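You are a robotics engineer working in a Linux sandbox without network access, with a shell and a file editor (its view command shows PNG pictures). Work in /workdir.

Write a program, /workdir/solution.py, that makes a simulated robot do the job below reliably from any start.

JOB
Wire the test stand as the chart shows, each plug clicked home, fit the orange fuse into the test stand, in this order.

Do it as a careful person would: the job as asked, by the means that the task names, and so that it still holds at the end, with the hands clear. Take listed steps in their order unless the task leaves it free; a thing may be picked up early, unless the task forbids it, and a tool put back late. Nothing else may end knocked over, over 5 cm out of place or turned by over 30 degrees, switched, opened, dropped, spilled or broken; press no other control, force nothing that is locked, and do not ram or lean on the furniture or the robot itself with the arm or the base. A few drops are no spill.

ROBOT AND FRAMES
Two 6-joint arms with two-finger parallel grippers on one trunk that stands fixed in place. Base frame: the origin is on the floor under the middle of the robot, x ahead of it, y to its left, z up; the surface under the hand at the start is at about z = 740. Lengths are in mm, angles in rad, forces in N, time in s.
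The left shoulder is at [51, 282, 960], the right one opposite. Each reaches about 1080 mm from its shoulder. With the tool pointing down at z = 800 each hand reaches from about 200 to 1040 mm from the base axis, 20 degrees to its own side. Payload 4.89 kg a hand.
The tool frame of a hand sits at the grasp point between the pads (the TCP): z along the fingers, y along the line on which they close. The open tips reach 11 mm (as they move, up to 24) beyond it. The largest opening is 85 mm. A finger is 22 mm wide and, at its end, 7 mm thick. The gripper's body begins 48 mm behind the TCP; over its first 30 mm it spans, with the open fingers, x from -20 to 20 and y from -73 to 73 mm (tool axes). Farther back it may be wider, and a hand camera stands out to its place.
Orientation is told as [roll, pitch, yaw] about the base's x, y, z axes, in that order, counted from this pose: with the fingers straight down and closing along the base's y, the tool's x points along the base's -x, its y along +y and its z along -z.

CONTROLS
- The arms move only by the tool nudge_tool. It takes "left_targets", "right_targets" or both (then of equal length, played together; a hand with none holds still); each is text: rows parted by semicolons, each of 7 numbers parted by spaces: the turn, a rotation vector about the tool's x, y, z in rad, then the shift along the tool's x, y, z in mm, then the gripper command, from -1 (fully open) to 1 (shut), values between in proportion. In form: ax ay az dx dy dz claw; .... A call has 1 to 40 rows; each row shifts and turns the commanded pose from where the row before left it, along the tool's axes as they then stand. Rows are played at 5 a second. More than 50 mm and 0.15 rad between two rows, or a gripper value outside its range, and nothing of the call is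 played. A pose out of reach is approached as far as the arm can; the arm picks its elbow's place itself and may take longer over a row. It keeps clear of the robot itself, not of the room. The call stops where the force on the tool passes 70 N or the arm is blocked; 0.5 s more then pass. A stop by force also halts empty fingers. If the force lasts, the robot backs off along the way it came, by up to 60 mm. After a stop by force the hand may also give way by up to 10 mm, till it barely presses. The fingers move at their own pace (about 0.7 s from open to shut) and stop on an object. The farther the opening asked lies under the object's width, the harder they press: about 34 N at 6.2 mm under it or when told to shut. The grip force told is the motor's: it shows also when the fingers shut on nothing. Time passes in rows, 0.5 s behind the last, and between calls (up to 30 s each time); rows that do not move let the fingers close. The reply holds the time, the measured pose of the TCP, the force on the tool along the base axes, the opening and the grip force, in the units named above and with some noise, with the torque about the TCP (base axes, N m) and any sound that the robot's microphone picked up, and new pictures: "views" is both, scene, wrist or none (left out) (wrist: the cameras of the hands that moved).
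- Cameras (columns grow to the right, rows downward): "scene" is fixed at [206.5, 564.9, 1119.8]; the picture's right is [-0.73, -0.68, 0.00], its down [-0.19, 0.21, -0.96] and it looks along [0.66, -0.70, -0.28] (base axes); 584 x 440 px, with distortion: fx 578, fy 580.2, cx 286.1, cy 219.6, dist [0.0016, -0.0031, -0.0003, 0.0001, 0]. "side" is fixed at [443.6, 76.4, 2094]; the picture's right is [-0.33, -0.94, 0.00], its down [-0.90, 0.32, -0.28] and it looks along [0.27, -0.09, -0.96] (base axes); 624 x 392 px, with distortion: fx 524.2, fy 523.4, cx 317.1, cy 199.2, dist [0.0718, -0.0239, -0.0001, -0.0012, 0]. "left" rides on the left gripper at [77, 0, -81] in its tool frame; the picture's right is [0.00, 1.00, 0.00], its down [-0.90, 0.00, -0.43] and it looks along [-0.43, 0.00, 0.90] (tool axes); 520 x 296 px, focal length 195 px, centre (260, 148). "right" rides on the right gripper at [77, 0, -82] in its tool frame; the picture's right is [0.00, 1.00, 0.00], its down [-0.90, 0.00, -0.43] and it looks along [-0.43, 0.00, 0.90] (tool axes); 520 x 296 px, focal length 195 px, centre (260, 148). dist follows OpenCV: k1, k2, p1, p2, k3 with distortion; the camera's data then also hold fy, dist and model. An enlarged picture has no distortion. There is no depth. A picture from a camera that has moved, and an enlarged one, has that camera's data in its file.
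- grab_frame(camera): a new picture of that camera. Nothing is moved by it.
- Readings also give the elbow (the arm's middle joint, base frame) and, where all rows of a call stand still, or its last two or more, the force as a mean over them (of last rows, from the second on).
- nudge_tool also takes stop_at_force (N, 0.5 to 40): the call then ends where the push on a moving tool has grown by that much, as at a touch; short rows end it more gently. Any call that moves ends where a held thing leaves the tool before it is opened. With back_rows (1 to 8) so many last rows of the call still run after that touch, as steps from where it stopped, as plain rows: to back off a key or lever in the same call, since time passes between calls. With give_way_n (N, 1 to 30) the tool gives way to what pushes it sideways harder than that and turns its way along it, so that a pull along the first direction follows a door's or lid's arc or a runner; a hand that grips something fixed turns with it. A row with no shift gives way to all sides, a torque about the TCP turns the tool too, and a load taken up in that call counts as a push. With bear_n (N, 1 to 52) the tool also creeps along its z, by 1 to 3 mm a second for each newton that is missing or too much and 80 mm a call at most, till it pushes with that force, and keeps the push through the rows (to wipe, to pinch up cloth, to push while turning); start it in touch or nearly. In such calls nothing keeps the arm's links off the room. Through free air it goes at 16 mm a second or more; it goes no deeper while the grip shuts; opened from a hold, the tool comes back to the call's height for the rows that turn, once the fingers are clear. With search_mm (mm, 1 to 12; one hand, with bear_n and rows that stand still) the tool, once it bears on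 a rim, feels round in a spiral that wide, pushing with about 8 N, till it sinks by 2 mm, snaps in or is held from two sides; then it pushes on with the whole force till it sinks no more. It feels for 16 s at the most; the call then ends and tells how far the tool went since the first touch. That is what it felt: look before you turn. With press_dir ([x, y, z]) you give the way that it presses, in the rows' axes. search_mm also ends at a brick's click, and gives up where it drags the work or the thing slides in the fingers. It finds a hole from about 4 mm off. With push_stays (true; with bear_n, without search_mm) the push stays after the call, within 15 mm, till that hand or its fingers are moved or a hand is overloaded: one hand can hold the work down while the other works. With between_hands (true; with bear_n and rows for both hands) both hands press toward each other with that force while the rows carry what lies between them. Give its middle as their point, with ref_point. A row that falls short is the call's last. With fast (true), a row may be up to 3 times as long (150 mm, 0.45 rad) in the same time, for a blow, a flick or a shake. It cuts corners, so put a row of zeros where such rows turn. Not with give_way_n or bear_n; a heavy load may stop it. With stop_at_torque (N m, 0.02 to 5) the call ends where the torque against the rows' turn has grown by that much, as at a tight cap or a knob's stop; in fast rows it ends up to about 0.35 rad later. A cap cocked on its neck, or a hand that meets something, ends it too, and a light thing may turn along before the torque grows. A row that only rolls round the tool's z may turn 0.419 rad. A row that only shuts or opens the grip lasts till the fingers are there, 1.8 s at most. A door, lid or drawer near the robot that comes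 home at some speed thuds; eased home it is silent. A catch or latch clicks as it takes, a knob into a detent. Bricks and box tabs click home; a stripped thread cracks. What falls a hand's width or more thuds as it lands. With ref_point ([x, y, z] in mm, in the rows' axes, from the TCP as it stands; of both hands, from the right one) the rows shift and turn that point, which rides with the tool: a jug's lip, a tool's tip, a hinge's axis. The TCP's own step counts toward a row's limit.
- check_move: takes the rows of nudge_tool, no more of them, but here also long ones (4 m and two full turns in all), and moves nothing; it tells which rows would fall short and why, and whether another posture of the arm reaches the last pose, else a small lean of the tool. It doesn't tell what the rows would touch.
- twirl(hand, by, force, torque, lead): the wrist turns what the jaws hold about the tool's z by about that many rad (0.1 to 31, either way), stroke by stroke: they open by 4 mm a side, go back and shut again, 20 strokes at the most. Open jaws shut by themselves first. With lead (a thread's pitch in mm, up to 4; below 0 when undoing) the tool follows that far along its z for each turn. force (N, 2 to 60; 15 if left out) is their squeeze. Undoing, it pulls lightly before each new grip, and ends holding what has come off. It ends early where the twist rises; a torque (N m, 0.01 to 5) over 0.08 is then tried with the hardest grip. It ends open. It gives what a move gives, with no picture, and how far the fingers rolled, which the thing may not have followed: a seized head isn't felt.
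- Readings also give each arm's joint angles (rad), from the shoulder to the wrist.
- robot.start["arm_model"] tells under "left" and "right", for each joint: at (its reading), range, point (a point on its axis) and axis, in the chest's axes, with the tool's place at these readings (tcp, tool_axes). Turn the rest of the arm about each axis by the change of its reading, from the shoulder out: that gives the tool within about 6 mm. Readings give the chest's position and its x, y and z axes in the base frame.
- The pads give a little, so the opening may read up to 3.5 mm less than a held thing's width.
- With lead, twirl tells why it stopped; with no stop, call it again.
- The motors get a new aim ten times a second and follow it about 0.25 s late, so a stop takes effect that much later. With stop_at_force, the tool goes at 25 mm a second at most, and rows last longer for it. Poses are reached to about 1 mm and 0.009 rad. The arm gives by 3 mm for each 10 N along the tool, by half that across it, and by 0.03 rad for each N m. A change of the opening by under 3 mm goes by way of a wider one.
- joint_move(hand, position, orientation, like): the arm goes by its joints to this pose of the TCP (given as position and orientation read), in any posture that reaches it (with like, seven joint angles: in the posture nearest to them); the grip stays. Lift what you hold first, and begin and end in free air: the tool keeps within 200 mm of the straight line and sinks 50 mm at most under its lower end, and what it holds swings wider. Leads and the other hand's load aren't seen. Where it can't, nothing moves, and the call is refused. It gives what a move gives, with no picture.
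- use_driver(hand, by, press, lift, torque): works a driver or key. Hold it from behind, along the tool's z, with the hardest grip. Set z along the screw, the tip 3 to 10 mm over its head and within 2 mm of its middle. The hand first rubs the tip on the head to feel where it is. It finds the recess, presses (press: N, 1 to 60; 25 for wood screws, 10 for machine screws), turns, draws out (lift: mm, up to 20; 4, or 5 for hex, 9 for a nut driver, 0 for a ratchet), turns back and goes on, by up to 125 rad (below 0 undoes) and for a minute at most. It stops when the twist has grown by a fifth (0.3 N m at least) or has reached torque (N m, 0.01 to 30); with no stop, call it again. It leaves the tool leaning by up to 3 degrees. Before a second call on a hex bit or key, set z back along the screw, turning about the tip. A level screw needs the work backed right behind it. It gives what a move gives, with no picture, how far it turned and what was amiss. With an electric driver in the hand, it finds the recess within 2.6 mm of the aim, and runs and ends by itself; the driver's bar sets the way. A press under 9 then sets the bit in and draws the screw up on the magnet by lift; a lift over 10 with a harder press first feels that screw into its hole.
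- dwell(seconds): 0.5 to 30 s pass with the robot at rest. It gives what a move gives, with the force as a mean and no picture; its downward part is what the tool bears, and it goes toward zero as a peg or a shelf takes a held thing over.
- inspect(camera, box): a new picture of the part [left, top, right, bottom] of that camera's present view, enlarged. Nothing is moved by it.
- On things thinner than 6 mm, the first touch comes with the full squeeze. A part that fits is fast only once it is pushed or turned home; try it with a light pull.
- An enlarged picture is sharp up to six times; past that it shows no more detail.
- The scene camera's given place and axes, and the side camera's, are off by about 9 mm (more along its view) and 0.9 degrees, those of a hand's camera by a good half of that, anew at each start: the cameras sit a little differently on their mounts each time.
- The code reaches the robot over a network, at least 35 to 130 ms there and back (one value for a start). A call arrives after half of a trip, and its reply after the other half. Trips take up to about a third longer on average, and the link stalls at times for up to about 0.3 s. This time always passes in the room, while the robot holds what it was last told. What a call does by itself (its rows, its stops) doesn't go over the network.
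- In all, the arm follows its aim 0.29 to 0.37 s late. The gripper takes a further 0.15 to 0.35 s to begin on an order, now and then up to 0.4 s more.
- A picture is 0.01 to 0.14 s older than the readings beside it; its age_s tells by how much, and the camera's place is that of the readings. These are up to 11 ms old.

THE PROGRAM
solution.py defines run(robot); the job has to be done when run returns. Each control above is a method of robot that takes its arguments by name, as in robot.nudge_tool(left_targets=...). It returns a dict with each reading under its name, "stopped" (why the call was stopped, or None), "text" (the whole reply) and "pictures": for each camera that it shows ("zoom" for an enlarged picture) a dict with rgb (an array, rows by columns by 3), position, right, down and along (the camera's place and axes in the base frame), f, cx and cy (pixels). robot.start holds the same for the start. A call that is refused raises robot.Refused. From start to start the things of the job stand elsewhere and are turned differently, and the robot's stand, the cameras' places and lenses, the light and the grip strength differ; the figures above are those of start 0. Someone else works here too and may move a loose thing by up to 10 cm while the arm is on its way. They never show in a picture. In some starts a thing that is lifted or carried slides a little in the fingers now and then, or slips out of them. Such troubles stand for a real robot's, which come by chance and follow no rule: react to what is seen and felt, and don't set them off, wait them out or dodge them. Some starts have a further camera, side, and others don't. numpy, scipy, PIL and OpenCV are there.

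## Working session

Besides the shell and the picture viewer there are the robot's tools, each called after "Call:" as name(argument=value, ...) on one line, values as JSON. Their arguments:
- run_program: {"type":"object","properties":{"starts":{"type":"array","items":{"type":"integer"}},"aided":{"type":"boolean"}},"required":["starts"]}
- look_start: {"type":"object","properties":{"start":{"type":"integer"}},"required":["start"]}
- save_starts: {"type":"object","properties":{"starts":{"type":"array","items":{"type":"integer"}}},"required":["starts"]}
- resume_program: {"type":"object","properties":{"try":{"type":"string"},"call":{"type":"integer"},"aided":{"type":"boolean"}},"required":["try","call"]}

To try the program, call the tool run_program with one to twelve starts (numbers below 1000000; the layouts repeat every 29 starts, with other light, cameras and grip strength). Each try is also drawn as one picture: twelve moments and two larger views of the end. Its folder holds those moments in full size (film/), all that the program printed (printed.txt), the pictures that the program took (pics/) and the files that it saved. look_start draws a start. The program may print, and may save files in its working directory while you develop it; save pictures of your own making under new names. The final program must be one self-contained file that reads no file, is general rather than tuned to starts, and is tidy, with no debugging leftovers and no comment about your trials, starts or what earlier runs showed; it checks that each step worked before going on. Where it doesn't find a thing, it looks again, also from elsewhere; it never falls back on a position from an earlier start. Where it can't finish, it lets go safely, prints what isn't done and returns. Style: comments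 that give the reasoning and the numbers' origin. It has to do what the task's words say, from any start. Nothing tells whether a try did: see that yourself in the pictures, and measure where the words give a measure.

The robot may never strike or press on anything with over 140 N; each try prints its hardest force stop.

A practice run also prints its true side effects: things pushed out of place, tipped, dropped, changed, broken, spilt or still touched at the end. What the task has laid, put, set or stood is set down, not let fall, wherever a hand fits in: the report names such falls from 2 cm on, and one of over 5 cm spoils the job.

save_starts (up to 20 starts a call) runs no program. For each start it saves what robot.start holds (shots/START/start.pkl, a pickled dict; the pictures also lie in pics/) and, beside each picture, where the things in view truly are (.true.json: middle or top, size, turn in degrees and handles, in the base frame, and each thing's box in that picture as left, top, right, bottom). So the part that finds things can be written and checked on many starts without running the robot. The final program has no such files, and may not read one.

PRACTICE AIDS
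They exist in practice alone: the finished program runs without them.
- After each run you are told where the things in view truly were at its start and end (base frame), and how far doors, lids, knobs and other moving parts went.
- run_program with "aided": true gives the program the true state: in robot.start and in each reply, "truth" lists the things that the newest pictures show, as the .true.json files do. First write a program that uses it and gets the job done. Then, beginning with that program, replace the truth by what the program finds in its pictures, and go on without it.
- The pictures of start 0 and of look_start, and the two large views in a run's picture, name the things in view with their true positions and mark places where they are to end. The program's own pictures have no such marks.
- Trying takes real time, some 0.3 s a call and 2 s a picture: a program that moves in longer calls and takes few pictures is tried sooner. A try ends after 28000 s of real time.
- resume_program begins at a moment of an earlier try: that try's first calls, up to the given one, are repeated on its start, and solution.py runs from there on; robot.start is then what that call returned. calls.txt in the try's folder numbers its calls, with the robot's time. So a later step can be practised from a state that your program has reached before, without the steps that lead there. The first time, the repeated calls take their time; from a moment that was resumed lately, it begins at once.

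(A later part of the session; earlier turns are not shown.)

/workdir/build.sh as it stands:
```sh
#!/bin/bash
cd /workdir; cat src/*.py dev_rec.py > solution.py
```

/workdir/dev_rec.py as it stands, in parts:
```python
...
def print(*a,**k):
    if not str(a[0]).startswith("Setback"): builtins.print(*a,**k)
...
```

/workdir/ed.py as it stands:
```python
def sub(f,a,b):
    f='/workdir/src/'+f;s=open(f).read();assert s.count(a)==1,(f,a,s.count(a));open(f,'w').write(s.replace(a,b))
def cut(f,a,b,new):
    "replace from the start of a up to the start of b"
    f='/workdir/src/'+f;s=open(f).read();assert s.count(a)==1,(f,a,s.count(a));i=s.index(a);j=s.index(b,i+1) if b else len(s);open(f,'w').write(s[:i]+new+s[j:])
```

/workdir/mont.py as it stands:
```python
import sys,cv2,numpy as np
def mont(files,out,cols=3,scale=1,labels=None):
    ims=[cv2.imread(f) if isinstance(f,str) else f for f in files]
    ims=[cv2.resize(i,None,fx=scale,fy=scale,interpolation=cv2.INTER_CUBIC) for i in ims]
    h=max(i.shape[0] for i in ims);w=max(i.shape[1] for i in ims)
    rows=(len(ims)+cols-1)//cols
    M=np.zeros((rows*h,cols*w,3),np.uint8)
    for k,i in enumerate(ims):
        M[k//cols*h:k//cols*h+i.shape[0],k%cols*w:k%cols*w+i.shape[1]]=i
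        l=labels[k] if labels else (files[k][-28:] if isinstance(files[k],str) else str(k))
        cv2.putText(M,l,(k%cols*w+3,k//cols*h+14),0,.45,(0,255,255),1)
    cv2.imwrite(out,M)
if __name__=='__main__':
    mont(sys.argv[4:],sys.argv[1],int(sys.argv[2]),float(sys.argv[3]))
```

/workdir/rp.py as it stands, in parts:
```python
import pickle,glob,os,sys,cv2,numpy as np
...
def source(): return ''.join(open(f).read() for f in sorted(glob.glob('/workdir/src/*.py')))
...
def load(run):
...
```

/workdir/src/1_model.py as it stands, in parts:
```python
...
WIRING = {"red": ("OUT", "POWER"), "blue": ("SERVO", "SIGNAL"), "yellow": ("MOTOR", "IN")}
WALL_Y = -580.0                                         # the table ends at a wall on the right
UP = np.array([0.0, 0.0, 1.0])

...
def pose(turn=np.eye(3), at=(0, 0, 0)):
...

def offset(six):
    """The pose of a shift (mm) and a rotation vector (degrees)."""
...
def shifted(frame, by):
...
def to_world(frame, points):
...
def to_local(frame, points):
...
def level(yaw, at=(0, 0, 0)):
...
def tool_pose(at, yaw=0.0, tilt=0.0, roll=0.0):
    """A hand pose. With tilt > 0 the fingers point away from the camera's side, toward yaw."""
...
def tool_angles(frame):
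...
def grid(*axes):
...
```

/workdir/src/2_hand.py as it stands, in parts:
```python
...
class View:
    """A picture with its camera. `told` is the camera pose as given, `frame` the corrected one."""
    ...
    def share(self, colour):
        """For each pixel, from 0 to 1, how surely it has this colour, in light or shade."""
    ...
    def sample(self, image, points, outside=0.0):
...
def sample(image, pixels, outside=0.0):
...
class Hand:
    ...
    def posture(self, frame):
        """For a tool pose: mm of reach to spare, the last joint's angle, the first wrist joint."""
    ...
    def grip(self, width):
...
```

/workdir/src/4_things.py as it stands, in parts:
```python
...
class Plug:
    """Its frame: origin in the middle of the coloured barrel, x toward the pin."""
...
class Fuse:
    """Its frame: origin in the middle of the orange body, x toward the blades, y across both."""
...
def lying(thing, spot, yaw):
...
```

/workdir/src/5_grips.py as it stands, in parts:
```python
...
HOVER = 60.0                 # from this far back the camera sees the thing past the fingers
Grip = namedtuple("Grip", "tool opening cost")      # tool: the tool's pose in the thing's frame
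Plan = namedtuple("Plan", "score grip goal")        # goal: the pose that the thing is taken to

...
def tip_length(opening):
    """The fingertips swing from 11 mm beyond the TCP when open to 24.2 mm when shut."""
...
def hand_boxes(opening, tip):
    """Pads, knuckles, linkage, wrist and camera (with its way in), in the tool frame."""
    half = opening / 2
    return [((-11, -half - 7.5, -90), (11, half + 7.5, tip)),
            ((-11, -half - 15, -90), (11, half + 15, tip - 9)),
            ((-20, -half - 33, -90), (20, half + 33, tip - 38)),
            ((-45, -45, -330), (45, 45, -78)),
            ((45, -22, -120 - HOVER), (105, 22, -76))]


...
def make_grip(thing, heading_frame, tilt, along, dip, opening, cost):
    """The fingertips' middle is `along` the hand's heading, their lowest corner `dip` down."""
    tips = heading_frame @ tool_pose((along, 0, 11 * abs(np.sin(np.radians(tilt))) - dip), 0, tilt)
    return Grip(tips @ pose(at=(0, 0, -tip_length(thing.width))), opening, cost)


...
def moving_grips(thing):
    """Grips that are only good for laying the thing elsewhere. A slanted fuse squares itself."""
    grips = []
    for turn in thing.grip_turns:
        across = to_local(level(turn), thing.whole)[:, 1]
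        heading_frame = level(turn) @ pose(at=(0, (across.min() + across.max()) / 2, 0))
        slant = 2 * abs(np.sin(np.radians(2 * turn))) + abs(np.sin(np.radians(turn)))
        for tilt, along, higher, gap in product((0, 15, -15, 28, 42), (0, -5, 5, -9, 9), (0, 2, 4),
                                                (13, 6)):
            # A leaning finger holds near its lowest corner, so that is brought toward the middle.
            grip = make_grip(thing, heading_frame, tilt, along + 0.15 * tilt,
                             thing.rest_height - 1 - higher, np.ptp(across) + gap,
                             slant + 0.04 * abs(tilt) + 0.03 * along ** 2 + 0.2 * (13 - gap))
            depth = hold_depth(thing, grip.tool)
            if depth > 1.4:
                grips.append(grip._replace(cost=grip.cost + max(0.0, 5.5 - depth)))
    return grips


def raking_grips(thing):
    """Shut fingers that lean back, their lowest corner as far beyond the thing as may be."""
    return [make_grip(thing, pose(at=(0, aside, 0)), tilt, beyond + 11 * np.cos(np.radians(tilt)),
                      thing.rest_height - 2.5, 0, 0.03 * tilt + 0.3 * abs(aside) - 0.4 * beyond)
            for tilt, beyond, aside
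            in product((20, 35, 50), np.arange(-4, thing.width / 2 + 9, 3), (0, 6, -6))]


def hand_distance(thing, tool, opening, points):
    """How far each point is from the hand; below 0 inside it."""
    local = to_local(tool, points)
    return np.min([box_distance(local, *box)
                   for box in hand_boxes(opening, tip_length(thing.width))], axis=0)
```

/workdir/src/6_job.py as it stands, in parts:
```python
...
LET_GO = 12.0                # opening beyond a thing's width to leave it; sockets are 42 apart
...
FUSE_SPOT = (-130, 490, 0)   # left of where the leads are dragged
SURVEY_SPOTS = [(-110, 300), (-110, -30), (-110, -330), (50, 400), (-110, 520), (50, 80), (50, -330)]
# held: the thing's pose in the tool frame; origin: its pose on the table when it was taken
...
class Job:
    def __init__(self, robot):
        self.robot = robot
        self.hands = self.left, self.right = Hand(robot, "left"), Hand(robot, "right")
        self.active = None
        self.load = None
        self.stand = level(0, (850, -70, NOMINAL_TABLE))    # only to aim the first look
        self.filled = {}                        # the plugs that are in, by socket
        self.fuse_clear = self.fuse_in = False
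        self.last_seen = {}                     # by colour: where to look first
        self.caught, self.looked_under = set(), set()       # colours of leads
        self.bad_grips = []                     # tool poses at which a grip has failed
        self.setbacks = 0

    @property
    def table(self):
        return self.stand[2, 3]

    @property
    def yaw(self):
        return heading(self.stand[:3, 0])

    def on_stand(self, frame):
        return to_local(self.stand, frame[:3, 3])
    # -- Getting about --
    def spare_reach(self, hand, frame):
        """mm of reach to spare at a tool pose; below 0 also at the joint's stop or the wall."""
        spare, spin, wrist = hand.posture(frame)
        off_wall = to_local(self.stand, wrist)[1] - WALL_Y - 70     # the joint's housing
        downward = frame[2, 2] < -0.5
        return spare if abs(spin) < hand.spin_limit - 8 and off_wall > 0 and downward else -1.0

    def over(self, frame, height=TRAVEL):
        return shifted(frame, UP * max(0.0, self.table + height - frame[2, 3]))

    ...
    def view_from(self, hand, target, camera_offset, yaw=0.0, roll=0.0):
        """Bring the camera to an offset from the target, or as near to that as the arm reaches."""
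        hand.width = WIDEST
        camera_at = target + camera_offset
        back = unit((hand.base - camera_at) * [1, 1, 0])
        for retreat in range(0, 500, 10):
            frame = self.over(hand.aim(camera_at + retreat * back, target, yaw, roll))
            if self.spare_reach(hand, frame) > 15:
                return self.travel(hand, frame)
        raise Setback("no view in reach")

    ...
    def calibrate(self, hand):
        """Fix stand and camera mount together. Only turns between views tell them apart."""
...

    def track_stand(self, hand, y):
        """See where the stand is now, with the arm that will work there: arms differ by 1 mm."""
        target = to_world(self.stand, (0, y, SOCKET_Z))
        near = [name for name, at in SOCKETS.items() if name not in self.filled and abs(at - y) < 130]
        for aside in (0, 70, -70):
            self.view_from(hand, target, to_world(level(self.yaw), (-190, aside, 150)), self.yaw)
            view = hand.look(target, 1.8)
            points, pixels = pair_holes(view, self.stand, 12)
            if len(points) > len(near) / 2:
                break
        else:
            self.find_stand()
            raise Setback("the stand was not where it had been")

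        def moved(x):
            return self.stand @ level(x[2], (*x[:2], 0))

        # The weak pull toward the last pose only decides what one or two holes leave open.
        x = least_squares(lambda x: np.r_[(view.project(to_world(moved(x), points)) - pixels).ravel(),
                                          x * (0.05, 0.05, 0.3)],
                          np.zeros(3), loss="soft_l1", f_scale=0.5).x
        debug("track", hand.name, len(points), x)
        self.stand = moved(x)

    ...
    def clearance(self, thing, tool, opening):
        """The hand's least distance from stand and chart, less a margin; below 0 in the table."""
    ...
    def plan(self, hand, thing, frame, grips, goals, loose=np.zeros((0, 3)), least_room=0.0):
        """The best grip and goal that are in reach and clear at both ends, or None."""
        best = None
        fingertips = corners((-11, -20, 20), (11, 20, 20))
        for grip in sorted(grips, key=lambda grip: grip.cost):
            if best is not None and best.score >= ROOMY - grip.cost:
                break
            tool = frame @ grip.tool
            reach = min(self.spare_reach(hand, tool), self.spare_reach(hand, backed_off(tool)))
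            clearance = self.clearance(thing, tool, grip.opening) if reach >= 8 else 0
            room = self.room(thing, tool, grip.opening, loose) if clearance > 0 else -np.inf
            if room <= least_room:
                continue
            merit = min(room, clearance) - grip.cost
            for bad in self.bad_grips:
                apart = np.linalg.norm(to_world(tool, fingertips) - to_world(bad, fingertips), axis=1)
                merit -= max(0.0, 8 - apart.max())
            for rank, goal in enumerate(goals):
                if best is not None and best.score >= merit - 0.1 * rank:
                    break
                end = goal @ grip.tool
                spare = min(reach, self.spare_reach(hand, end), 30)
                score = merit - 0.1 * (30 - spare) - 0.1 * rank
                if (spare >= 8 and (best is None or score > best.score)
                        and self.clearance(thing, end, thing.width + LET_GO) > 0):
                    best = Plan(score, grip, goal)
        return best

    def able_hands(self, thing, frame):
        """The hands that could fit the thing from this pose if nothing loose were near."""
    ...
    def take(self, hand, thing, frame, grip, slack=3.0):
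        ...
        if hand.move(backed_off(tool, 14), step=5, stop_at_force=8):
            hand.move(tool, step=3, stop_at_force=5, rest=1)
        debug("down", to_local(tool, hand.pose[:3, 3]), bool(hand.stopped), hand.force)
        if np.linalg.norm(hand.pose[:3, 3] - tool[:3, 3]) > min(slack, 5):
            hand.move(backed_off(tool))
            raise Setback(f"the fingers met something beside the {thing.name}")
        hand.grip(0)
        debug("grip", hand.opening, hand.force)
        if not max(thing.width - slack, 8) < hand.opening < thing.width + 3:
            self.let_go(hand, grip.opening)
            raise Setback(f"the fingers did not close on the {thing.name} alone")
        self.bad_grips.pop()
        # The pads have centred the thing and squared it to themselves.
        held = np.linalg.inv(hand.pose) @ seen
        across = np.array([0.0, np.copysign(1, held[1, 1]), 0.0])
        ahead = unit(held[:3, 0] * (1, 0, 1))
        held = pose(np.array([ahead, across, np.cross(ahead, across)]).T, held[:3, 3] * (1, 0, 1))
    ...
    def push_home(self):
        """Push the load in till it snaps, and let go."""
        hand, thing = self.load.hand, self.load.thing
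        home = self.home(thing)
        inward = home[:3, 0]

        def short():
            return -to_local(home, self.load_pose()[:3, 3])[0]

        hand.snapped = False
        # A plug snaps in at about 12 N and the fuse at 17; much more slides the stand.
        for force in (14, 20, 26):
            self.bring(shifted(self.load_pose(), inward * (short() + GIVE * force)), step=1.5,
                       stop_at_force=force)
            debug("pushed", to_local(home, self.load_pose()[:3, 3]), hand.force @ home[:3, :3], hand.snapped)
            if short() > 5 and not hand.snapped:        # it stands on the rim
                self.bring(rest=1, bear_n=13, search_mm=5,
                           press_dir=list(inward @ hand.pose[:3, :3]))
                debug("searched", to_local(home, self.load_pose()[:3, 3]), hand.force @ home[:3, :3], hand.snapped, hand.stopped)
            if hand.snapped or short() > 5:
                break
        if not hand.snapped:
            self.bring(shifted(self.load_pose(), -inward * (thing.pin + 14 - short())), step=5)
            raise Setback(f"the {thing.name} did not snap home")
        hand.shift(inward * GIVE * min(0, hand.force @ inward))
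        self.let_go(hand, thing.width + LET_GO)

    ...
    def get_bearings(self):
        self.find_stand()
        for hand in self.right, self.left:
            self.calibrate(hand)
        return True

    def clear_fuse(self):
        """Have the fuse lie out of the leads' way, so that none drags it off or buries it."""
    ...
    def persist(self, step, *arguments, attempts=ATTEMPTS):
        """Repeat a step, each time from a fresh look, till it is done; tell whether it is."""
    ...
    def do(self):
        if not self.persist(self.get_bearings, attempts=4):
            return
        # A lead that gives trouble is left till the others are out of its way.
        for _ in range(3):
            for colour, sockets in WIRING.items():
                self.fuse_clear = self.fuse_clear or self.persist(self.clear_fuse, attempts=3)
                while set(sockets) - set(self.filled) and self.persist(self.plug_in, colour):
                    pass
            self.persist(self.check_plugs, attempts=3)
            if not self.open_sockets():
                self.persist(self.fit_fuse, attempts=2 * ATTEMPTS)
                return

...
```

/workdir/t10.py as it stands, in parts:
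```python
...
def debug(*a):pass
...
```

```bash
cd /workdir; cat ed.py; python3 - <<'E'
from ed import *
sub('1_model.py','''WALL_Y = -580.0                                         # the table ends at a wall on the right
''','')
sub('5_grips.py','''Grip = namedtuple("Grip", "tool opening cost")      # tool: the tool's pose in the thing's frame
''','''# tool: the tool's pose in the thing's frame; span: the thing's width between the pads
Grip = namedtuple("Grip", "tool span opening cost")
''')
sub('5_grips.py','''    """Pads, knuckles, linkage, wrist and camera (with its way in), in the tool frame."""''','''    """Pads, knuckles, linkage in three steps, wrist, camera with its way in; in the tool frame."""''')
sub('5_grips.py','''            ((-45, -45, -330)''','''            ((-20, -half / 2 - 47, -90), (20, half / 2 + 47, -28)),
            ((-20, -66, -90), (20, 66, -40)),
            ((-45, -45, -330)''')
sub('5_grips.py','''    return Grip(tips @ pose(at=(0, 0, -tip_length(thing.width))), opening, cost)''','''    span = np.ptp(to_local(heading_frame, thing.whole)[:, 1])
    return Grip(tips @ pose(at=(0, 0, -tip_length(thing.width))), span, opening, cost)''')
sub('5_grips.py','''    """Grips that are only good for laying the thing elsewhere. A slanted fuse squares itself."""''','''    """Grips that are only good for laying the thing elsewhere."""''')
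cut('5_grips.py','''    return [make_grip(thing, pose(at=(0, aside, 0)), tilt, beyond''','''def hand_distance''','''    return [make_grip(thing, level(turn) @ pose(at=(0, aside, 0)), tilt,
                      beyond + 11 * np.cos(np.radians(tilt)), thing.rest_height - 2.5, 0,
                      0.03 * tilt + 0.05 * abs(turn) + 0.3 * abs(aside) - 0.4 * beyond)
            for tilt, turn, beyond, aside in product(
                (20, 35, 50), (0, 40, -40), np.arange(-4, thing.width / 2 + 9, 3), (0, 6, -6))]


''')
sub('6_job.py','''SURVEY_SPOTS = [(-110, 300), (-110, -30), (-110, -330), (50, 400), (-110, 520), (50, 80), (50, -330)]''','''# These views cover the table from its front edge, up to 275 mm before the stand, to the chart.
SURVEY_SPOTS = [(-145, 300), (-145, -30), (-145, -310), (50, 400), (-145, 520), (50, 80),
                (50, -310)]''')
sub('6_job.py','''        self.filled = {} ''','''        self.wall = -550.0                      # its y in the stand frame; till seen, the nearest
        self.filled = {} ''')
cut('6_job.py','''    def spare_reach(''','''    def over(''','''    def off_wall(self, hand, frame):
        """Room between wall and wrist joint, less the joint's housing and the door frame."""
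        return to_local(self.stand, hand.posture(frame)[2])[1] - self.wall - 95

    def spare_reach(self, hand, frame):
        """mm of reach to spare at a tool pose; below 0 also at the joint's stop or the wall."""
        spare, spin, _ = hand.posture(frame)
        downward = frame[2, 2] < -0.5
        if abs(spin) < hand.spin_limit - 8 and self.off_wall(hand, frame) > 0 and downward:
            return spare
        return -1.0

''')
sub('6_job.py','''        camera_at = target + camera_offset
''','''        camera_at = target + camera_offset
        room = self.off_wall(hand, hand.aim(camera_at, target, yaw, roll))
        camera_at = camera_at + self.stand[:3, 1] * max(0.0, 20 - room)
''')
sub('6_job.py','''    def track_stand(''','''    def find_wall(self):
        """The table ends at a wall on the right, which the right hand's first picture shows."""
        view = View(self.robot.start["pictures"]["right"], self.right.fix, self.right.gains)
        ys = np.arange(self.wall - 90, self.wall + 1, 2)
        strip = to_world(self.stand, grid(np.arange(-210, -130, 5), ys, [0])[:, :, 0])
        green = np.median(view.sample(view.share("table"), strip), axis=0) > 0.5
        if green.any():
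            self.wall = ys[green.argmax()]

    def track_stand(''')
sub('6_job.py','''            self.calibrate(hand)
        return True''','''            self.calibrate(hand)
        self.find_wall()
        debug("wall", self.wall)
        return True''')
sub('6_job.py','''< hand.opening < thing.width + 3:''','''< hand.opening < grip.span + 3:''')
sub('6_job.py','''        hand.snapped = False
''','''        def on_rim():
            return not hand.snapped and short() > max(5, thing.pin - 4)

        hand.snapped = False
''')
sub('6_job.py','''            if short() > 5 and not hand.snapped:        # it stands on the rim
''','''            if on_rim():
''')
sub('6_job.py','''            if hand.snapped or short() > 5:
''','''            if hand.snapped or on_rim():
''')
sub('6_job.py','self.persist(self.clear_fuse, attempts=3)','self.persist(self.clear_fuse, attempts=5)')
E
./build.sh; cat t10.py
```

```text
def sub(f,a,b):
    f='/workdir/src/'+f;s=open(f).read();assert s.count(a)==1,(f,a,s.count(a));open(f,'w').write(s.replace(a,b))
def cut(f,a,b,new):
    "replace from the start of a up to the start of b"
    f='/workdir/src/'+f;s=open(f).read();assert s.count(a)==1,(f,a,s.count(a));i=s.index(a);j=s.index(b,i+1) if b else len(s);open(f,'w').write(s[:i]+new+s[j:])
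from rp import *
import time
exec(open('solution.py').read())
def debug(*a):pass
for name in sys.argv[1:]:
    e=pickle.load(open(f'v/e_{name}.pkl','rb'))
    class R: start=e['start'];truth=None
    J=Job(R);J.stand=e['stand'];J.filled={k:None for k in e['filled']}
    thing=Fuse() if 'fuse' in e['thing'] else Plug(e['thing'].split()[0],e['socket'])
    frame=e["frame"];flat=settled(thing,frame,J.table)
    places=[lying(thing,to_world(J.stand,FUSE_SPOT if 'fuse' in e['thing'] else (-110,70,0)),J.yaw+y) for y in thing.handy_yaws]
    t=time.time();pl=[p for p in places if J.able_hands(thing,p)];print(name,len(pl),'places',round(time.time()-t,1))
    for k in range(3):
        t=time.time();p=J.plan(J.left,thing,flat,moving_grips(thing),pl,e['loose'],-np.inf)
        if p is None: print(None);break
        print(' ',round(p.score,1),tool_angles(p.grip.tool),p.grip.tool[:3,3],round(p.grip.opening),'cost',round(p.grip.cost,1),'room',round(J.room(thing,flat@p.grip.tool,p.grip.opening,e['loose']),1),round(time.time()-t,1),'s');J.bad_grips.append(flat@p.grip.tool)
```

```bash
cd /workdir; cat > t17.py <<'E'
from rp import *
import json,time
exec(source()); debug=lambda *a:None
for s in range(29):
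    st=pickle.load(open(f'shots/{s}/start.pkl','rb'))
    TT=[t for f in glob.glob(f'shots/{s}/pics/*.true.json') for t in json.load(open(f))['things']]
    T=[t for t in TT if t['name']=='test stand'][0]
    class R: start=st
    J=Job(R);J.stand=level(T['yaw']+90,T['centre'])@pose(at=(-60,0,-50));J.find_wall()
    out=''
    for c,ss in WIRING.items():
        for k in ss:
            p=Plug(c,k);out+=' '+k+':'+''.join(h.name[0] for h in J.able_hands(p,lying(p,to_world(J.stand,(-110,SOCKETS[k],0)),J.yaw)))
            J.filled[k]=p
    f=Fuse();out+=' fuse:'+'/'.join(''.join(h.name[0] for h in J.able_hands(f,lying(f,to_world(J.stand,FUSE_SPOT),J.yaw+y))) for y in f.handy_yaws)
    spot=level(J.yaw,to_world(J.stand,(-19,141,4.8)));t=time.time()
    p=J.plan(J.left,f,spot,raking_grips(f),[shifted(spot,-55*J.stand[:3,0])])
    print(s,J.wall,out,p and (tool_angles(p.grip.tool).round(),p.grip.tool[:3,3].round()),round(time.time()-t,1))
E
python3 t17.py
```

```text
0 -568.0  OUT:lr POWER:lr SERVO:lr SIGNAL:lr MOTOR:rl IN:rl fuse:l/l/l/l/l/l/l None 0.8
1 -602.0  OUT:lr POWER:lr SERVO:lr SIGNAL:lr MOTOR:lr IN:rl fuse:l/l/l/l/l/l/l None 0.8
2 -570.0  OUT:lr POWER:lr SERVO:lr SIGNAL:lr MOTOR:rl IN:rl fuse:l/l/l/l/l/l/l None 0.8
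3 -598.0  OUT:lr POWER:rl SERVO:lr SIGNAL:rl MOTOR:r IN:r fuse:l/l/l/lr/l/l/l None 0.7
4 -582.0  OUT:lr POWER:lr SERVO:lr SIGNAL:lr MOTOR:lr IN:rl fuse:l/l/l/l/l/l/l None 0.7
5 -618.0  OUT:lr POWER:lr SERVO:lr SIGNAL:lr MOTOR:lr IN:lr fuse:/l/l/l/l/l/l None 0.9
6 -566.0  OUT:lr POWER:lr SERVO:lr SIGNAL:rl MOTOR:rl IN:rl fuse:l/l/l/l/l/l/l None 0.9
7 -578.0  OUT:lr POWER:rl SERVO:lr SIGNAL:rl MOTOR:rl IN:r fuse:l/l/l/lr/l/l/l None 0.9
8 -614.0  OUT:lr POWER:rl SERVO:lr SIGNAL:rl MOTOR:r IN:r fuse:/l/l/l/l/l/l None 0.7
9 -608.0  OUT:lr POWER:lr SERVO:lr SIGNAL:lr MOTOR:rl IN:rl fuse:l/l/l/l/l/l/l None 0.7
10 -550.0  OUT:lr POWER:lr SERVO:lr SIGNAL:lr MOTOR:rl IN:r fuse:l/l/l/lr/l/l/l None 0.7
11 -568.0  OUT:lr POWER:lr SERVO:lr SIGNAL:lr MOTOR:rl IN:rl fuse:/l/l/l/l/l/l None 0.8
12 -578.0  OUT:lr POWER:rl SERVO:lr SIGNAL:rl MOTOR:r IN:r fuse:l/l/l/l/l/l/l None 0.7
13 -584.0  OUT:lr POWER:lr SERVO:lr SIGNAL:lr MOTOR:rl IN:rl fuse:l/l/l/lr/l/l/l None 0.7
14 -570.0  OUT:lr POWER:lr SERVO:lr SIGNAL:lr MOTOR:rl IN:rl fuse:/l/l/l/l/l/l None 0.6
15 -578.0  OUT:lr POWER:lr SERVO:lr SIGNAL:lr MOTOR:rl IN:rl fuse:l/l/l/l/l/l/l None 0.6
16 -600.0  OUT:lr POWER:lr SERVO:lr SIGNAL:lr MOTOR:rl IN:rl fuse:l/l/l/l/l/l/l None 0.7
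17 -566.0  OUT:lr POWER:lr SERVO:lr SIGNAL:rl MOTOR:rl IN:r fuse:l/l/l/lr/l/l/l None 0.6
18 -572.0  OUT:lr POWER:rl SERVO:lr SIGNAL:rl MOTOR:r IN:r fuse:l/l/l/lr/l/l/l None 0.6
19 -550.0  OUT:lr POWER:rl SERVO:lr SIGNAL:rl MOTOR:rl IN:r fuse:l/l/l/lr/l/l/l None 0.6
20 -592.0  OUT:lr POWER:lr SERVO:lr SIGNAL:lr MOTOR:rl IN:rl fuse:l/l/l/lr/l/l/l None 0.6
21 -616.0  OUT:lr POWER:lr SERVO:lr SIGNAL:lr MOTOR:lr IN:rl fuse:l/l/l/l/l/l/l None 0.6
22 -550.0  OUT:lr POWER:rl SERVO:lr SIGNAL:rl MOTOR:rl IN:r fuse:l/l/l/lr/l/l/l None 0.6
23 -562.0  OUT:lr POWER:lr SERVO:lr SIGNAL:lr MOTOR:rl IN:rl fuse:l/l/l/l/l/l/l None 0.7
24 -604.0  OUT:lr POWER:lr SERVO:lr SIGNAL:lr MOTOR:rl IN:rl fuse:/l/l/l/l/l/l None 0.7
25 -566.0  OUT:lr POWER:lr SERVO:lr SIGNAL:lr MOTOR:rl IN:rl fuse:l/l/l/l/l/l/l None 0.7
26 -576.0  OUT:lr POWER:lr SERVO:lr SIGNAL:lr MOTOR:rl IN:rl fuse:l/l/l/l/l/l/l None 0.6
27 -626.0  OUT:lr POWER:lr SERVO:lr SIGNAL:lr MOTOR:lr IN:rl fuse:/l/l/l/l/l/l None 0.7
28 -620.0  OUT:lr POWER:lr SERVO:lr SIGNAL:lr MOTOR:lr IN:lr fuse:l/l/l/l/l/l/l None 0.8
```

```bash
cd /workdir; python3 - <<'E'
from ed import *
cut('5_grips.py','''    return [make_grip(thing, level(turn) @ pose(at=(0, aside, 0)), tilt,''','''def hand_distance''','''    grips = []
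    for tilt, turn, beyond, aside in product((20, 35, 50), (0, 90, -90),
                                             np.arange(-4, thing.width / 2 + 9, 3),
                                             np.linspace(-0.4, 0.4, 5) * thing.width):
        corner = offset([beyond, aside, 2.5 - thing.rest_height, 0, -tilt, 0])
        tool = corner @ tool_pose((7.5 if turn else 11, 0, tip_length(0)), turn)
        cost = 0.03 * tilt + 0.03 * abs(turn) + 0.3 * abs(aside) - 0.4 * beyond
        grips.append(Grip(tool, 0, 0, cost))
    return grips


''')
sub('6_job.py','''                if (spare >= 8 and (best is None or score > best.score)
                        and self.clearance(thing, end, thing.width + LET_GO) > 0):''','''                if (spare >= 8 and (best is None or score > best.score)
                        and self.clearance(thing, end, grip.span and grip.span + LET_GO) > 0):''')
E
cat > t18.py <<'E'
from rp import *
import json,time
exec(source()); debug=lambda *a:None
s=int(sys.argv[1])
st=pickle.load(open(f'shots/{s}/start.pkl','rb'))
T=[t for f in glob.glob(f'shots/{s}/pics/*.true.json') for t in json.load(open(f))['things'] if t['name']=='test stand'][0]
class R: start=st
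J=Job(R);J.stand=level(T['yaw']+90,T['centre'])@pose(at=(-60,0,-50));J.find_wall()
for c,ss in WIRING.items():
    for k in ss: J.filled[k]=Plug(c,k)
f=Fuse();places=[lying(f,to_world(J.stand,FUSE_SPOT),J.yaw+y) for y in (135,90)]
from multiprocessing import Pool
def one(a):
    x,y=a
    spot=level(J.yaw,to_world(J.stand,(x,y,4.8)))
    fr=lying(f,to_world(J.stand,(x,y,0)),J.yaw+30)
    m=J.plan(J.left,f,fr,moving_grips(f),places,least_room=-np.inf)
    if m and m.score>-6: return 'G'
    p=J.plan(J.left,f,spot,raking_grips(f),[shifted(spot,-55*J.stand[:3,0])])
    return '.' if p is None else ('r' if p.grip.tool[0,3]>5 else 't')
ys=range(240,-160,-10)
for x in(-20,-35,-50,-64,-80):
    with Pool(os.cpu_count()) as P: print(x,''.join(P.map(one,[(x,y) for y in ys])))
print('   ',''.join('|' if any(abs(y-SOCKETS[k])<=5 for k in J.filled) else ' ' for y in ys))
E
nproc; time python3 t18.py 25
```

```text
2
-20 GGttttt...tttttt........................
-35 GGGGttr.GGrrtttr........................
-50 GGGGGGGGGGGGGGGGGGGGGGGGGGGGGGGGGGGGGGGG
-64 GGGGGGGGGGGGGGGGGGGGGGGGGGGGGGGGGGGGGGGG
-80 GGGGGGGGGGGGGGGGGGGGGGGGGGGGGGGGGGGGGGGG
            |         |    |   ||   |     | 
real	3m47.014s
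user	7m18.085s
sys	0m0.565s
```

```bash
cd /workdir; ./build.sh; python3 -c "import solution"; cat > sm.sh <<'E'
#!/bin/bash
# summary of a batch
for d in /workdir/runs/$1_start*; do echo "== ${d##*_}: $(grep -h 'gap orange' $d/debug.txt | tail -1 | cut -c17-) $(grep -h 'Not done' $d/printed.txt | tr '\n' ' ')"; grep SETBACK $d/debug.txt | cut -c9-140 | sort | uniq -c; done
E
chmod +x sm.sh
```

```text
(no output)
```

Call:
run_program(starts=[14,54,12,18,21,22,24,26,27,28], aided=true)

```text
start 14: the program ran to its end; ended at 553 s after 275 calls; force stops 0; side effects: none; picture: runs/021_start14/film.png
truly, at the start (base frame, mm): red patch lead middle [717.0, -145.0, 743.0]; red patch plug middle [727.0, -36.0, 746.0], turned 160.0 degrees; red patch plug middle [766.0, -47.0, 746.0], turned -11.0 degrees; blue patch lead middle [779.0, 210.0, 743.0]; blue patch plug middle [774.0, 321.0, 746.0], turned -2.0 degrees; blue patch plug middle [813.0, 316.0, 746.0], turned 170.0 degrees; yellow patch lead middle [757.0, -364.0, 743.0]; yellow patch plug middle [729.0, -259.0, 746.0], turned 166.0 degrees; yellow patch plug middle [769.0, -256.0, 746.0], turned 176.0 degrees; test stand middle [908.0, -96.0, 790.0], turned -93.0 degrees; orange fuse middle [632.0, 290.0, 745.0], turned -73.0 degrees
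truly, at the end (base frame, mm): red patch lead middle [738.0, -4.0, 762.0]; red patch plug middle [843.0, 68.0, 782.0], turned -14.0 degrees; red patch plug middle [834.0, -86.0, 782.0], turned 84.0 degrees; blue patch lead middle [731.0, -73.0, 762.0]; blue patch plug middle [839.0, -30.0, 782.0], turned -92.0 degrees; blue patch plug middle [834.0, -128.0, 782.0], turned 74.0 degrees; yellow patch lead middle [723.0, -191.0, 762.0]; yellow patch plug middle [829.0, -170.0, 782.0], turned 37.0 degrees; yellow patch plug middle [825.0, -230.0, 782.0], turned 84.0 degrees; test stand middle [908.0, -96.0, 790.0], turned -93.0 degrees
real 900 cpu 42

start 54: the program ran to its end; ended at 709 s after 328 calls; force stops 0; side effects: none; picture: runs/021_start54/film.png
truly, at the start (base frame, mm): red patch lead middle [796.0, -49.0, 743.0]; red patch plug middle [731.0, 42.0, 746.0], turned 26.0 degrees; red patch plug middle [792.0, 62.0, 746.0], turned -166.0 degrees; blue patch lead middle [767.0, 140.0, 744.0]; blue patch plug middle [754.0, 252.0, 746.0], turned -1.0 degrees; blue patch plug middle [794.0, 249.0, 746.0], turned 176.0 degrees; yellow patch lead middle [765.0, -341.0, 743.0]; yellow patch plug middle [762.0, -233.0, 746.0], turned 149.0 degrees; yellow patch plug middle [801.0, -239.0, 746.0], turned 163.0 degrees; test stand middle [904.0, -82.0, 790.0], turned -89.0 degrees; orange fuse middle [814.0, 76.0, 745.0], turned -40.0 degrees; fuse board middle [875.0, 311.0, 748.0], turned -85.0 degrees
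truly, at the end (base frame, mm): red patch lead middle [728.0, -13.0, 760.0]; red patch plug middle [830.0, -78.0, 782.0], turned -93.0 degrees; red patch plug middle [825.0, 75.0, 781.0], turned 97.0 degrees; blue patch lead middle [736.0, -68.0, 772.0]; blue patch plug middle [831.0, -22.0, 782.0], turned 91.0 degrees; blue patch plug middle [833.0, -120.0, 782.0], turned -98.0 degrees; yellow patch lead middle [728.0, -191.0, 763.0]; yellow patch plug middle [832.0, -162.0, 782.0], turned 81.0 degrees; yellow patch plug middle [833.0, -221.0, 782.0], turned 90.0 degrees; test stand middle [904.0, -82.0, 790.0], turned -89.0 degrees
real 1116 cpu 60

start 12: the program ran to its end; ended at 1338 s after 625 calls; force stops 0; side effects: none; picture: runs/021_start12/film.png
truly, at the start (base frame, mm): red patch lead middle [808.0, -123.0, 743.0]; red patch plug middle [721.0, -27.0, 746.0], turned -151.0 degrees; red patch plug middle [868.0, -15.0, 746.0], turned -10.0 degrees; blue patch lead middle [813.0, 72.0, 744.0]; blue patch plug middle [777.0, 178.0, 746.0], turned -173.0 degrees; blue patch plug middle [817.0, 184.0, 746.0], turned -173.0 degrees; yellow patch lead middle [790.0, -370.0, 743.0]; yellow patch plug middle [808.0, -263.0, 746.0], turned 138.0 degrees; yellow patch plug middle [845.0, -277.0, 746.0], turned 152.0 degrees; test stand middle [948.0, -105.0, 790.0], turned -87.0 degrees
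truly, at the end (base frame, mm): red patch lead middle [770.0, -37.0, 761.0]; red patch plug middle [865.0, 51.0, 781.0], turned -20.0 degrees; red patch plug middle [874.0, -102.0, 782.0], turned 90.0 degrees; blue patch lead middle [731.0, -45.0, 759.0]; blue patch plug middle [878.0, -144.0, 782.0], turned -88.0 degrees; blue patch plug middle [631.0, 67.0, 690.0], turned -115.0 degrees; yellow patch lead middle [774.0, -217.0, 762.0]; yellow patch plug middle [877.0, -186.0, 782.0], turned -77.0 degrees; yellow patch plug middle [880.0, -246.0, 781.0], turned 81.0 degrees; test stand middle [948.0, -105.0, 790.0], turned -87.0 degrees; orange fuse middle [732.0, 380.0, 745.0], turned -86.0 degrees
Not done: no plug is in the socket SERVO.
Not done: the orange fuse is not fitted.
real 1863 cpu 122

start 18: the program ran to its end; ended at 1306 s after 611 calls; force stops 0; side effects: none; picture: runs/021_start18/film.png
truly, at the start (base frame, mm): red patch lead middle [723.0, -132.0, 743.0]; red patch plug middle [755.0, -27.0, 746.0], turned -25.0 degrees; red patch plug middle [770.0, -41.0, 746.0], turned 165.0 degrees; blue patch lead middle [803.0, 28.0, 745.0]; blue patch plug middle [753.0, 128.0, 746.0], turned -164.0 degrees; blue patch plug middle [791.0, 138.0, 746.0], turned -164.0 degrees; yellow patch lead middle [711.0, -421.0, 743.0]; yellow patch plug middle [741.0, -316.0, 746.0], turned 131.0 degrees; yellow patch plug middle [777.0, -334.0, 746.0], turned 146.0 degrees; test stand middle [910.0, -173.0, 790.0], turned -91.0 degrees; orange fuse middle [702.0, 144.0, 745.0], turned -153.0 degrees
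truly, at the end (base frame, mm): red patch lead middle [744.0, -111.0, 770.0]; red patch plug middle [836.0, -165.0, 782.0], turned -96.0 degrees; red patch plug middle [840.0, -12.0, 782.0], turned 91.0 degrees; blue patch lead middle [772.0, -128.0, 764.0]; blue patch plug middle [840.0, -109.0, 782.0], turned 89.0 degrees; blue patch plug middle [837.0, -207.0, 782.0], turned 88.0 degrees; yellow patch lead middle [729.0, -274.0, 762.0]; yellow patch plug middle [834.0, -249.0, 782.0], turned -23.0 degrees; yellow patch plug middle [832.0, -309.0, 782.0], turned 85.0 degrees; test stand middle [910.0, -173.0, 790.0], turned -91.0 degrees
real 2178 cpu 127

start 21: the program ran to its end; ended at 630 s after 301 calls; force stops 0; side effects: none; picture: runs/021_start21/film.png
truly, at the start (base frame, mm): red patch lead middle [759.0, -122.0, 743.0]; red patch plug middle [762.0, -14.0, 746.0], turned 164.0 degrees; red patch plug middle [801.0, -22.0, 746.0], turned -7.0 degrees; blue patch lead middle [742.0, 183.0, 743.0]; blue patch plug middle [718.0, 291.0, 746.0], turned 8.0 degrees; blue patch plug middle [758.0, 293.0, 746.0], turned 180.0 degrees; yellow patch lead middle [764.0, -342.0, 743.0]; yellow patch plug middle [709.0, -249.0, 746.0], turned -179.0 degrees; yellow patch plug middle [747.0, -235.0, 746.0], turned -169.0 degrees; test stand middle [900.0, -29.0, 790.0], turned -89.0 degrees; orange fuse middle [646.0, 256.0, 745.0], turned 124.0 degrees
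truly, at the end (base frame, mm): red patch lead middle [725.0, 45.0, 762.0]; red patch plug middle [824.0, 130.0, 782.0], turned -81.0 degrees; red patch plug middle [825.0, -24.0, 781.0], turned 80.0 degrees; blue patch lead middle [760.0, 7.0, 774.0]; blue patch plug middle [826.0, 32.0, 782.0], turned -89.0 degrees; blue patch plug middle [828.0, -66.0, 782.0], turned 100.0 degrees; yellow patch lead middle [722.0, -136.0, 763.0]; yellow patch plug middle [826.0, -108.0, 782.0], turned 90.0 degrees; yellow patch plug middle [827.0, -168.0, 782.0], turned 89.0 degrees; test stand middle [900.0, -29.0, 790.0], turned -89.0 degrees
real 1015 cpu 49

start 22: the program ran to its end; ended at 1487 s after 591 calls; force stops 0; side effects: none; picture: runs/021_start22/film.png
truly, at the start (base frame, mm): red patch lead middle [735.0, -107.0, 743.0]; red patch plug middle [760.0, -1.0, 746.0], turned 152.0 degrees; red patch plug middle [796.0, -17.0, 746.0], turned -19.0 degrees; blue patch lead middle [718.0, 44.0, 743.0]; blue patch plug middle [714.0, 155.0, 746.0], turned 11.0 degrees; blue patch plug middle [754.0, 149.0, 746.0], turned 168.0 degrees; yellow patch lead middle [779.0, -361.0, 743.0]; yellow patch plug middle [707.0, -279.0, 746.0], turned -172.0 degrees; yellow patch plug middle [742.0, -259.0, 746.0], turned -157.0 degrees; test stand middle [910.0, -141.0, 790.0], turned -90.0 degrees; orange fuse middle [655.0, 257.0, 745.0], turned -142.0 degrees
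truly, at the end (base frame, mm): red patch lead middle [737.0, -66.0, 759.0]; red patch plug middle [836.0, 19.0, 782.0], turned -86.0 degrees; red patch plug middle [836.0, -135.0, 782.0], turned 86.0 degrees; blue patch lead middle [742.0, -120.0, 773.0]; blue patch plug middle [838.0, -79.0, 782.0], turned 90.0 degrees; blue patch plug middle [838.0, -177.0, 782.0], turned 98.0 degrees; yellow patch lead middle [730.0, -224.0, 749.0]; yellow patch plug middle [835.0, -219.0, 781.0], turned -30.0 degrees; yellow patch plug middle [821.0, -275.0, 747.0], turned 77.0 degrees; test stand middle [910.0, -141.0, 790.0], turned -90.0 degrees; orange fuse middle [714.0, 353.0, 745.0], turned -89.0 degrees
Not done: no plug is in the socket IN.
Not done: the orange fuse is not fitted.
real 2209 cpu 237

start 24: the program ran to its end; ended at 584 s after 271 calls; force stops 0; side effects: none; picture: runs/021_start24/film.png
truly, at the start (base frame, mm): red patch lead middle [769.0, -173.0, 743.0]; red patch plug middle [742.0, -68.0, 746.0], turned 179.0 degrees; red patch plug middle [782.0, -65.0, 746.0], turned 8.0 degrees; blue patch lead middle [804.0, 215.0, 743.0]; blue patch plug middle [734.0, 301.0, 746.0], turned 35.0 degrees; blue patch plug middle [769.0, 320.0, 746.0], turned -153.0 degrees; yellow patch lead middle [699.0, -366.0, 743.0]; yellow patch plug middle [709.0, -258.0, 746.0], turned 146.0 degrees; yellow patch plug middle [747.0, -269.0, 746.0], turned 155.0 degrees; test stand middle [915.0, -50.0, 790.0], turned -92.0 degrees
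truly, at the end (base frame, mm): red patch lead middle [744.0, 39.0, 762.0]; red patch plug middle [847.0, 113.0, 782.0], turned -87.0 degrees; red patch plug middle [841.0, -41.0, 782.0], turned 84.0 degrees; blue patch lead middle [816.0, -33.0, 792.0]; blue patch plug middle [846.0, 15.0, 782.0], turned 88.0 degrees; blue patch plug middle [842.0, -83.0, 782.0], turned 84.0 degrees; yellow patch lead middle [733.0, -149.0, 762.0]; yellow patch plug middle [838.0, -125.0, 782.0], turned -80.0 degrees; yellow patch plug middle [836.0, -185.0, 782.0], turned 86.0 degrees; test stand middle [915.0, -50.0, 790.0], turned -92.0 degrees
real 963 cpu 41

start 26: the program ran to its end; ended at 530 s after 258 calls; force stops 0; side effects: none; picture: runs/021_start26/film.png
truly, at the start (base frame, mm): red patch lead middle [790.0, -185.0, 743.0]; red patch plug middle [726.0, -97.0, 746.0], turned 27.0 degrees; red patch plug middle [762.0, -79.0, 746.0], turned -157.0 degrees; blue patch lead middle [777.0, 155.0, 743.0]; blue patch plug middle [712.0, 244.0, 746.0], turned -155.0 degrees; blue patch plug middle [747.0, 262.0, 746.0], turned -152.0 degrees; yellow patch lead middle [796.0, -394.0, 743.0]; yellow patch plug middle [742.0, -300.0, 746.0], turned 20.0 degrees; yellow patch plug middle [780.0, -287.0, 746.0], turned -162.0 degrees; test stand middle [900.0, -55.0, 790.0], turned -86.0 degrees
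truly, at the end (base frame, mm): red patch lead middle [720.0, 15.0, 762.0]; red patch plug middle [814.0, 98.0, 782.0], turned 33.0 degrees; red patch plug middle [826.0, -55.0, 782.0], turned 91.0 degrees; blue patch lead middle [800.0, -37.0, 772.0]; blue patch plug middle [824.0, 1.0, 782.0], turned -85.0 degrees; blue patch plug middle [831.0, -96.0, 782.0], turned 95.0 degrees; yellow patch lead middle [730.0, -174.0, 762.0]; yellow patch plug middle [832.0, -138.0, 782.0], turned -82.0 degrees; yellow patch plug middle [836.0, -198.0, 782.0], turned 94.0 degrees; test stand middle [901.0, -55.0, 790.0], turned -86.0 degrees
real 893 cpu 38

start 27: the program ran to its end; ended at 765 s after 350 calls; force stops 0; side effects: none; picture: runs/021_start27/film.png
truly, at the start (base frame, mm): red patch lead middle [777.0, -212.0, 743.0]; red patch plug middle [740.0, -107.0, 746.0], turned -178.0 degrees; red patch plug middle [780.0, -104.0, 746.0], turned 20.0 degrees; blue patch lead middle [779.0, 117.0, 743.0]; blue patch plug middle [752.0, 224.0, 746.0], turned 5.0 degrees; blue patch plug middle [792.0, 226.0, 746.0], turned -178.0 degrees; yellow patch lead middle [713.0, -354.0, 743.0]; yellow patch plug middle [706.0, -245.0, 746.0], turned 3.0 degrees; yellow patch plug middle [745.0, -251.0, 746.0], turned -6.0 degrees; test stand middle [900.0, -31.0, 790.0], turned -94.0 degrees
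truly, at the end (base frame, mm): red patch lead middle [733.0, 66.0, 762.0]; red patch plug middle [839.0, 134.0, 782.0], turned -68.0 degrees; red patch plug middle [827.0, -20.0, 782.0], turned 85.0 degrees; blue patch lead middle [727.0, 5.0, 765.0]; blue patch plug middle [826.0, -62.0, 782.0], turned -95.0 degrees; blue patch plug middle [833.0, 36.0, 782.0], turned 87.0 degrees; yellow patch lead middle [714.0, -122.0, 763.0]; yellow patch plug middle [820.0, -103.0, 782.0], turned 68.0 degrees; yellow patch plug middle [816.0, -163.0, 782.0], turned 86.0 degrees; test stand middle [900.0, -31.0, 790.0], turned -94.0 degrees
real 1205 cpu 67

start 28: the program ran to its end; ended at 543 s after 267 calls; force stops 0; side effects: none; picture: runs/021_start28/film.png
truly, at the start (base frame, mm): red patch lead middle [742.0, -37.0, 743.0]; red patch plug middle [742.0, 72.0, 746.0], turned 165.0 degrees; red patch plug middle [782.0, 65.0, 746.0], turned -6.0 degrees; blue patch lead middle [769.0, 206.0, 743.0]; blue patch plug middle [715.0, 302.0, 746.0], turned 24.0 degrees; blue patch plug middle [753.0, 315.0, 746.0], turned -163.0 degrees; yellow patch lead middle [730.0, -333.0, 743.0]; yellow patch plug middle [710.0, -226.0, 746.0], turned 157.0 degrees; yellow patch plug middle [750.0, -226.0, 746.0], turned 172.0 degrees; test stand middle [885.0, 14.0, 790.0], turned -91.0 degrees
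truly, at the end (base frame, mm): red patch lead middle [711.0, 100.0, 762.0]; red patch plug middle [813.0, 175.0, 782.0], turned -74.0 degrees; red patch plug middle [810.0, 21.0, 782.0], turned 85.0 degrees; blue patch lead middle [785.0, 44.0, 771.0]; blue patch plug middle [814.0, 77.0, 782.0], turned -91.0 degrees; blue patch plug middle [813.0, -21.0, 782.0], turned 73.0 degrees; yellow patch lead middle [706.0, -89.0, 762.0]; yellow patch plug middle [810.0, -63.0, 782.0], turned -81.0 degrees; yellow patch plug middle [809.0, -123.0, 782.0], turned 89.0 degrees; test stand middle [885.0, 14.0, 790.0], turned -91.0 degrees
real 904 cpu 40
```

```bash
cd /workdir; cp -r src old/src_021; ./sm.sh 021
```

```text
== start12:  Not done: no plug is in the socket SERVO. Not done: the orange fuse is not fitted. 
     21 the blue plug is no longer where it was seen
      2 the red plug had to be drawn off the stand first
== start14: [ 0.14 -0.36  0.  ] 1.0 [-0.2  0.8  0.4] 
== start18: [-0.17  0.22 -0.  ] 1.0 [ 1.6 -0.3 -0.3] 
      3 the blue plug did not snap home
== start21: [-0.27 -0.04  0.  ] 1.0 [-1.6  0.6 -0.1] 
      1 the orange fuse slipped out of the fingers
== start22:  Not done: no plug is in the socket IN. Not done: the orange fuse is not fitted. 
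      1 the fingers did not close on the yellow plug alone
     20 the yellow plug had to be drawn off the stand first
== start24: [-0.26 -0.12  0.  ] 1.0 [0.1 0.7 1. ] 
== start26: [-0.68  0.2   0.  ] 1.0 [-0.6  0.3  0.3] 
== start27: [-0.6  -0.38 -0.  ] 0.98 [ 1.   0.1 -0.3] 
== start28: [-0.48  0.56  0.  ] 1.0 [ 0.  -1.4  1.3] 
== start54: [-0.38  0.04  0.  ] 1.0 [ 0.7 -0.9  0.5] 
      1 the red plug had to be drawn off the stand first
```

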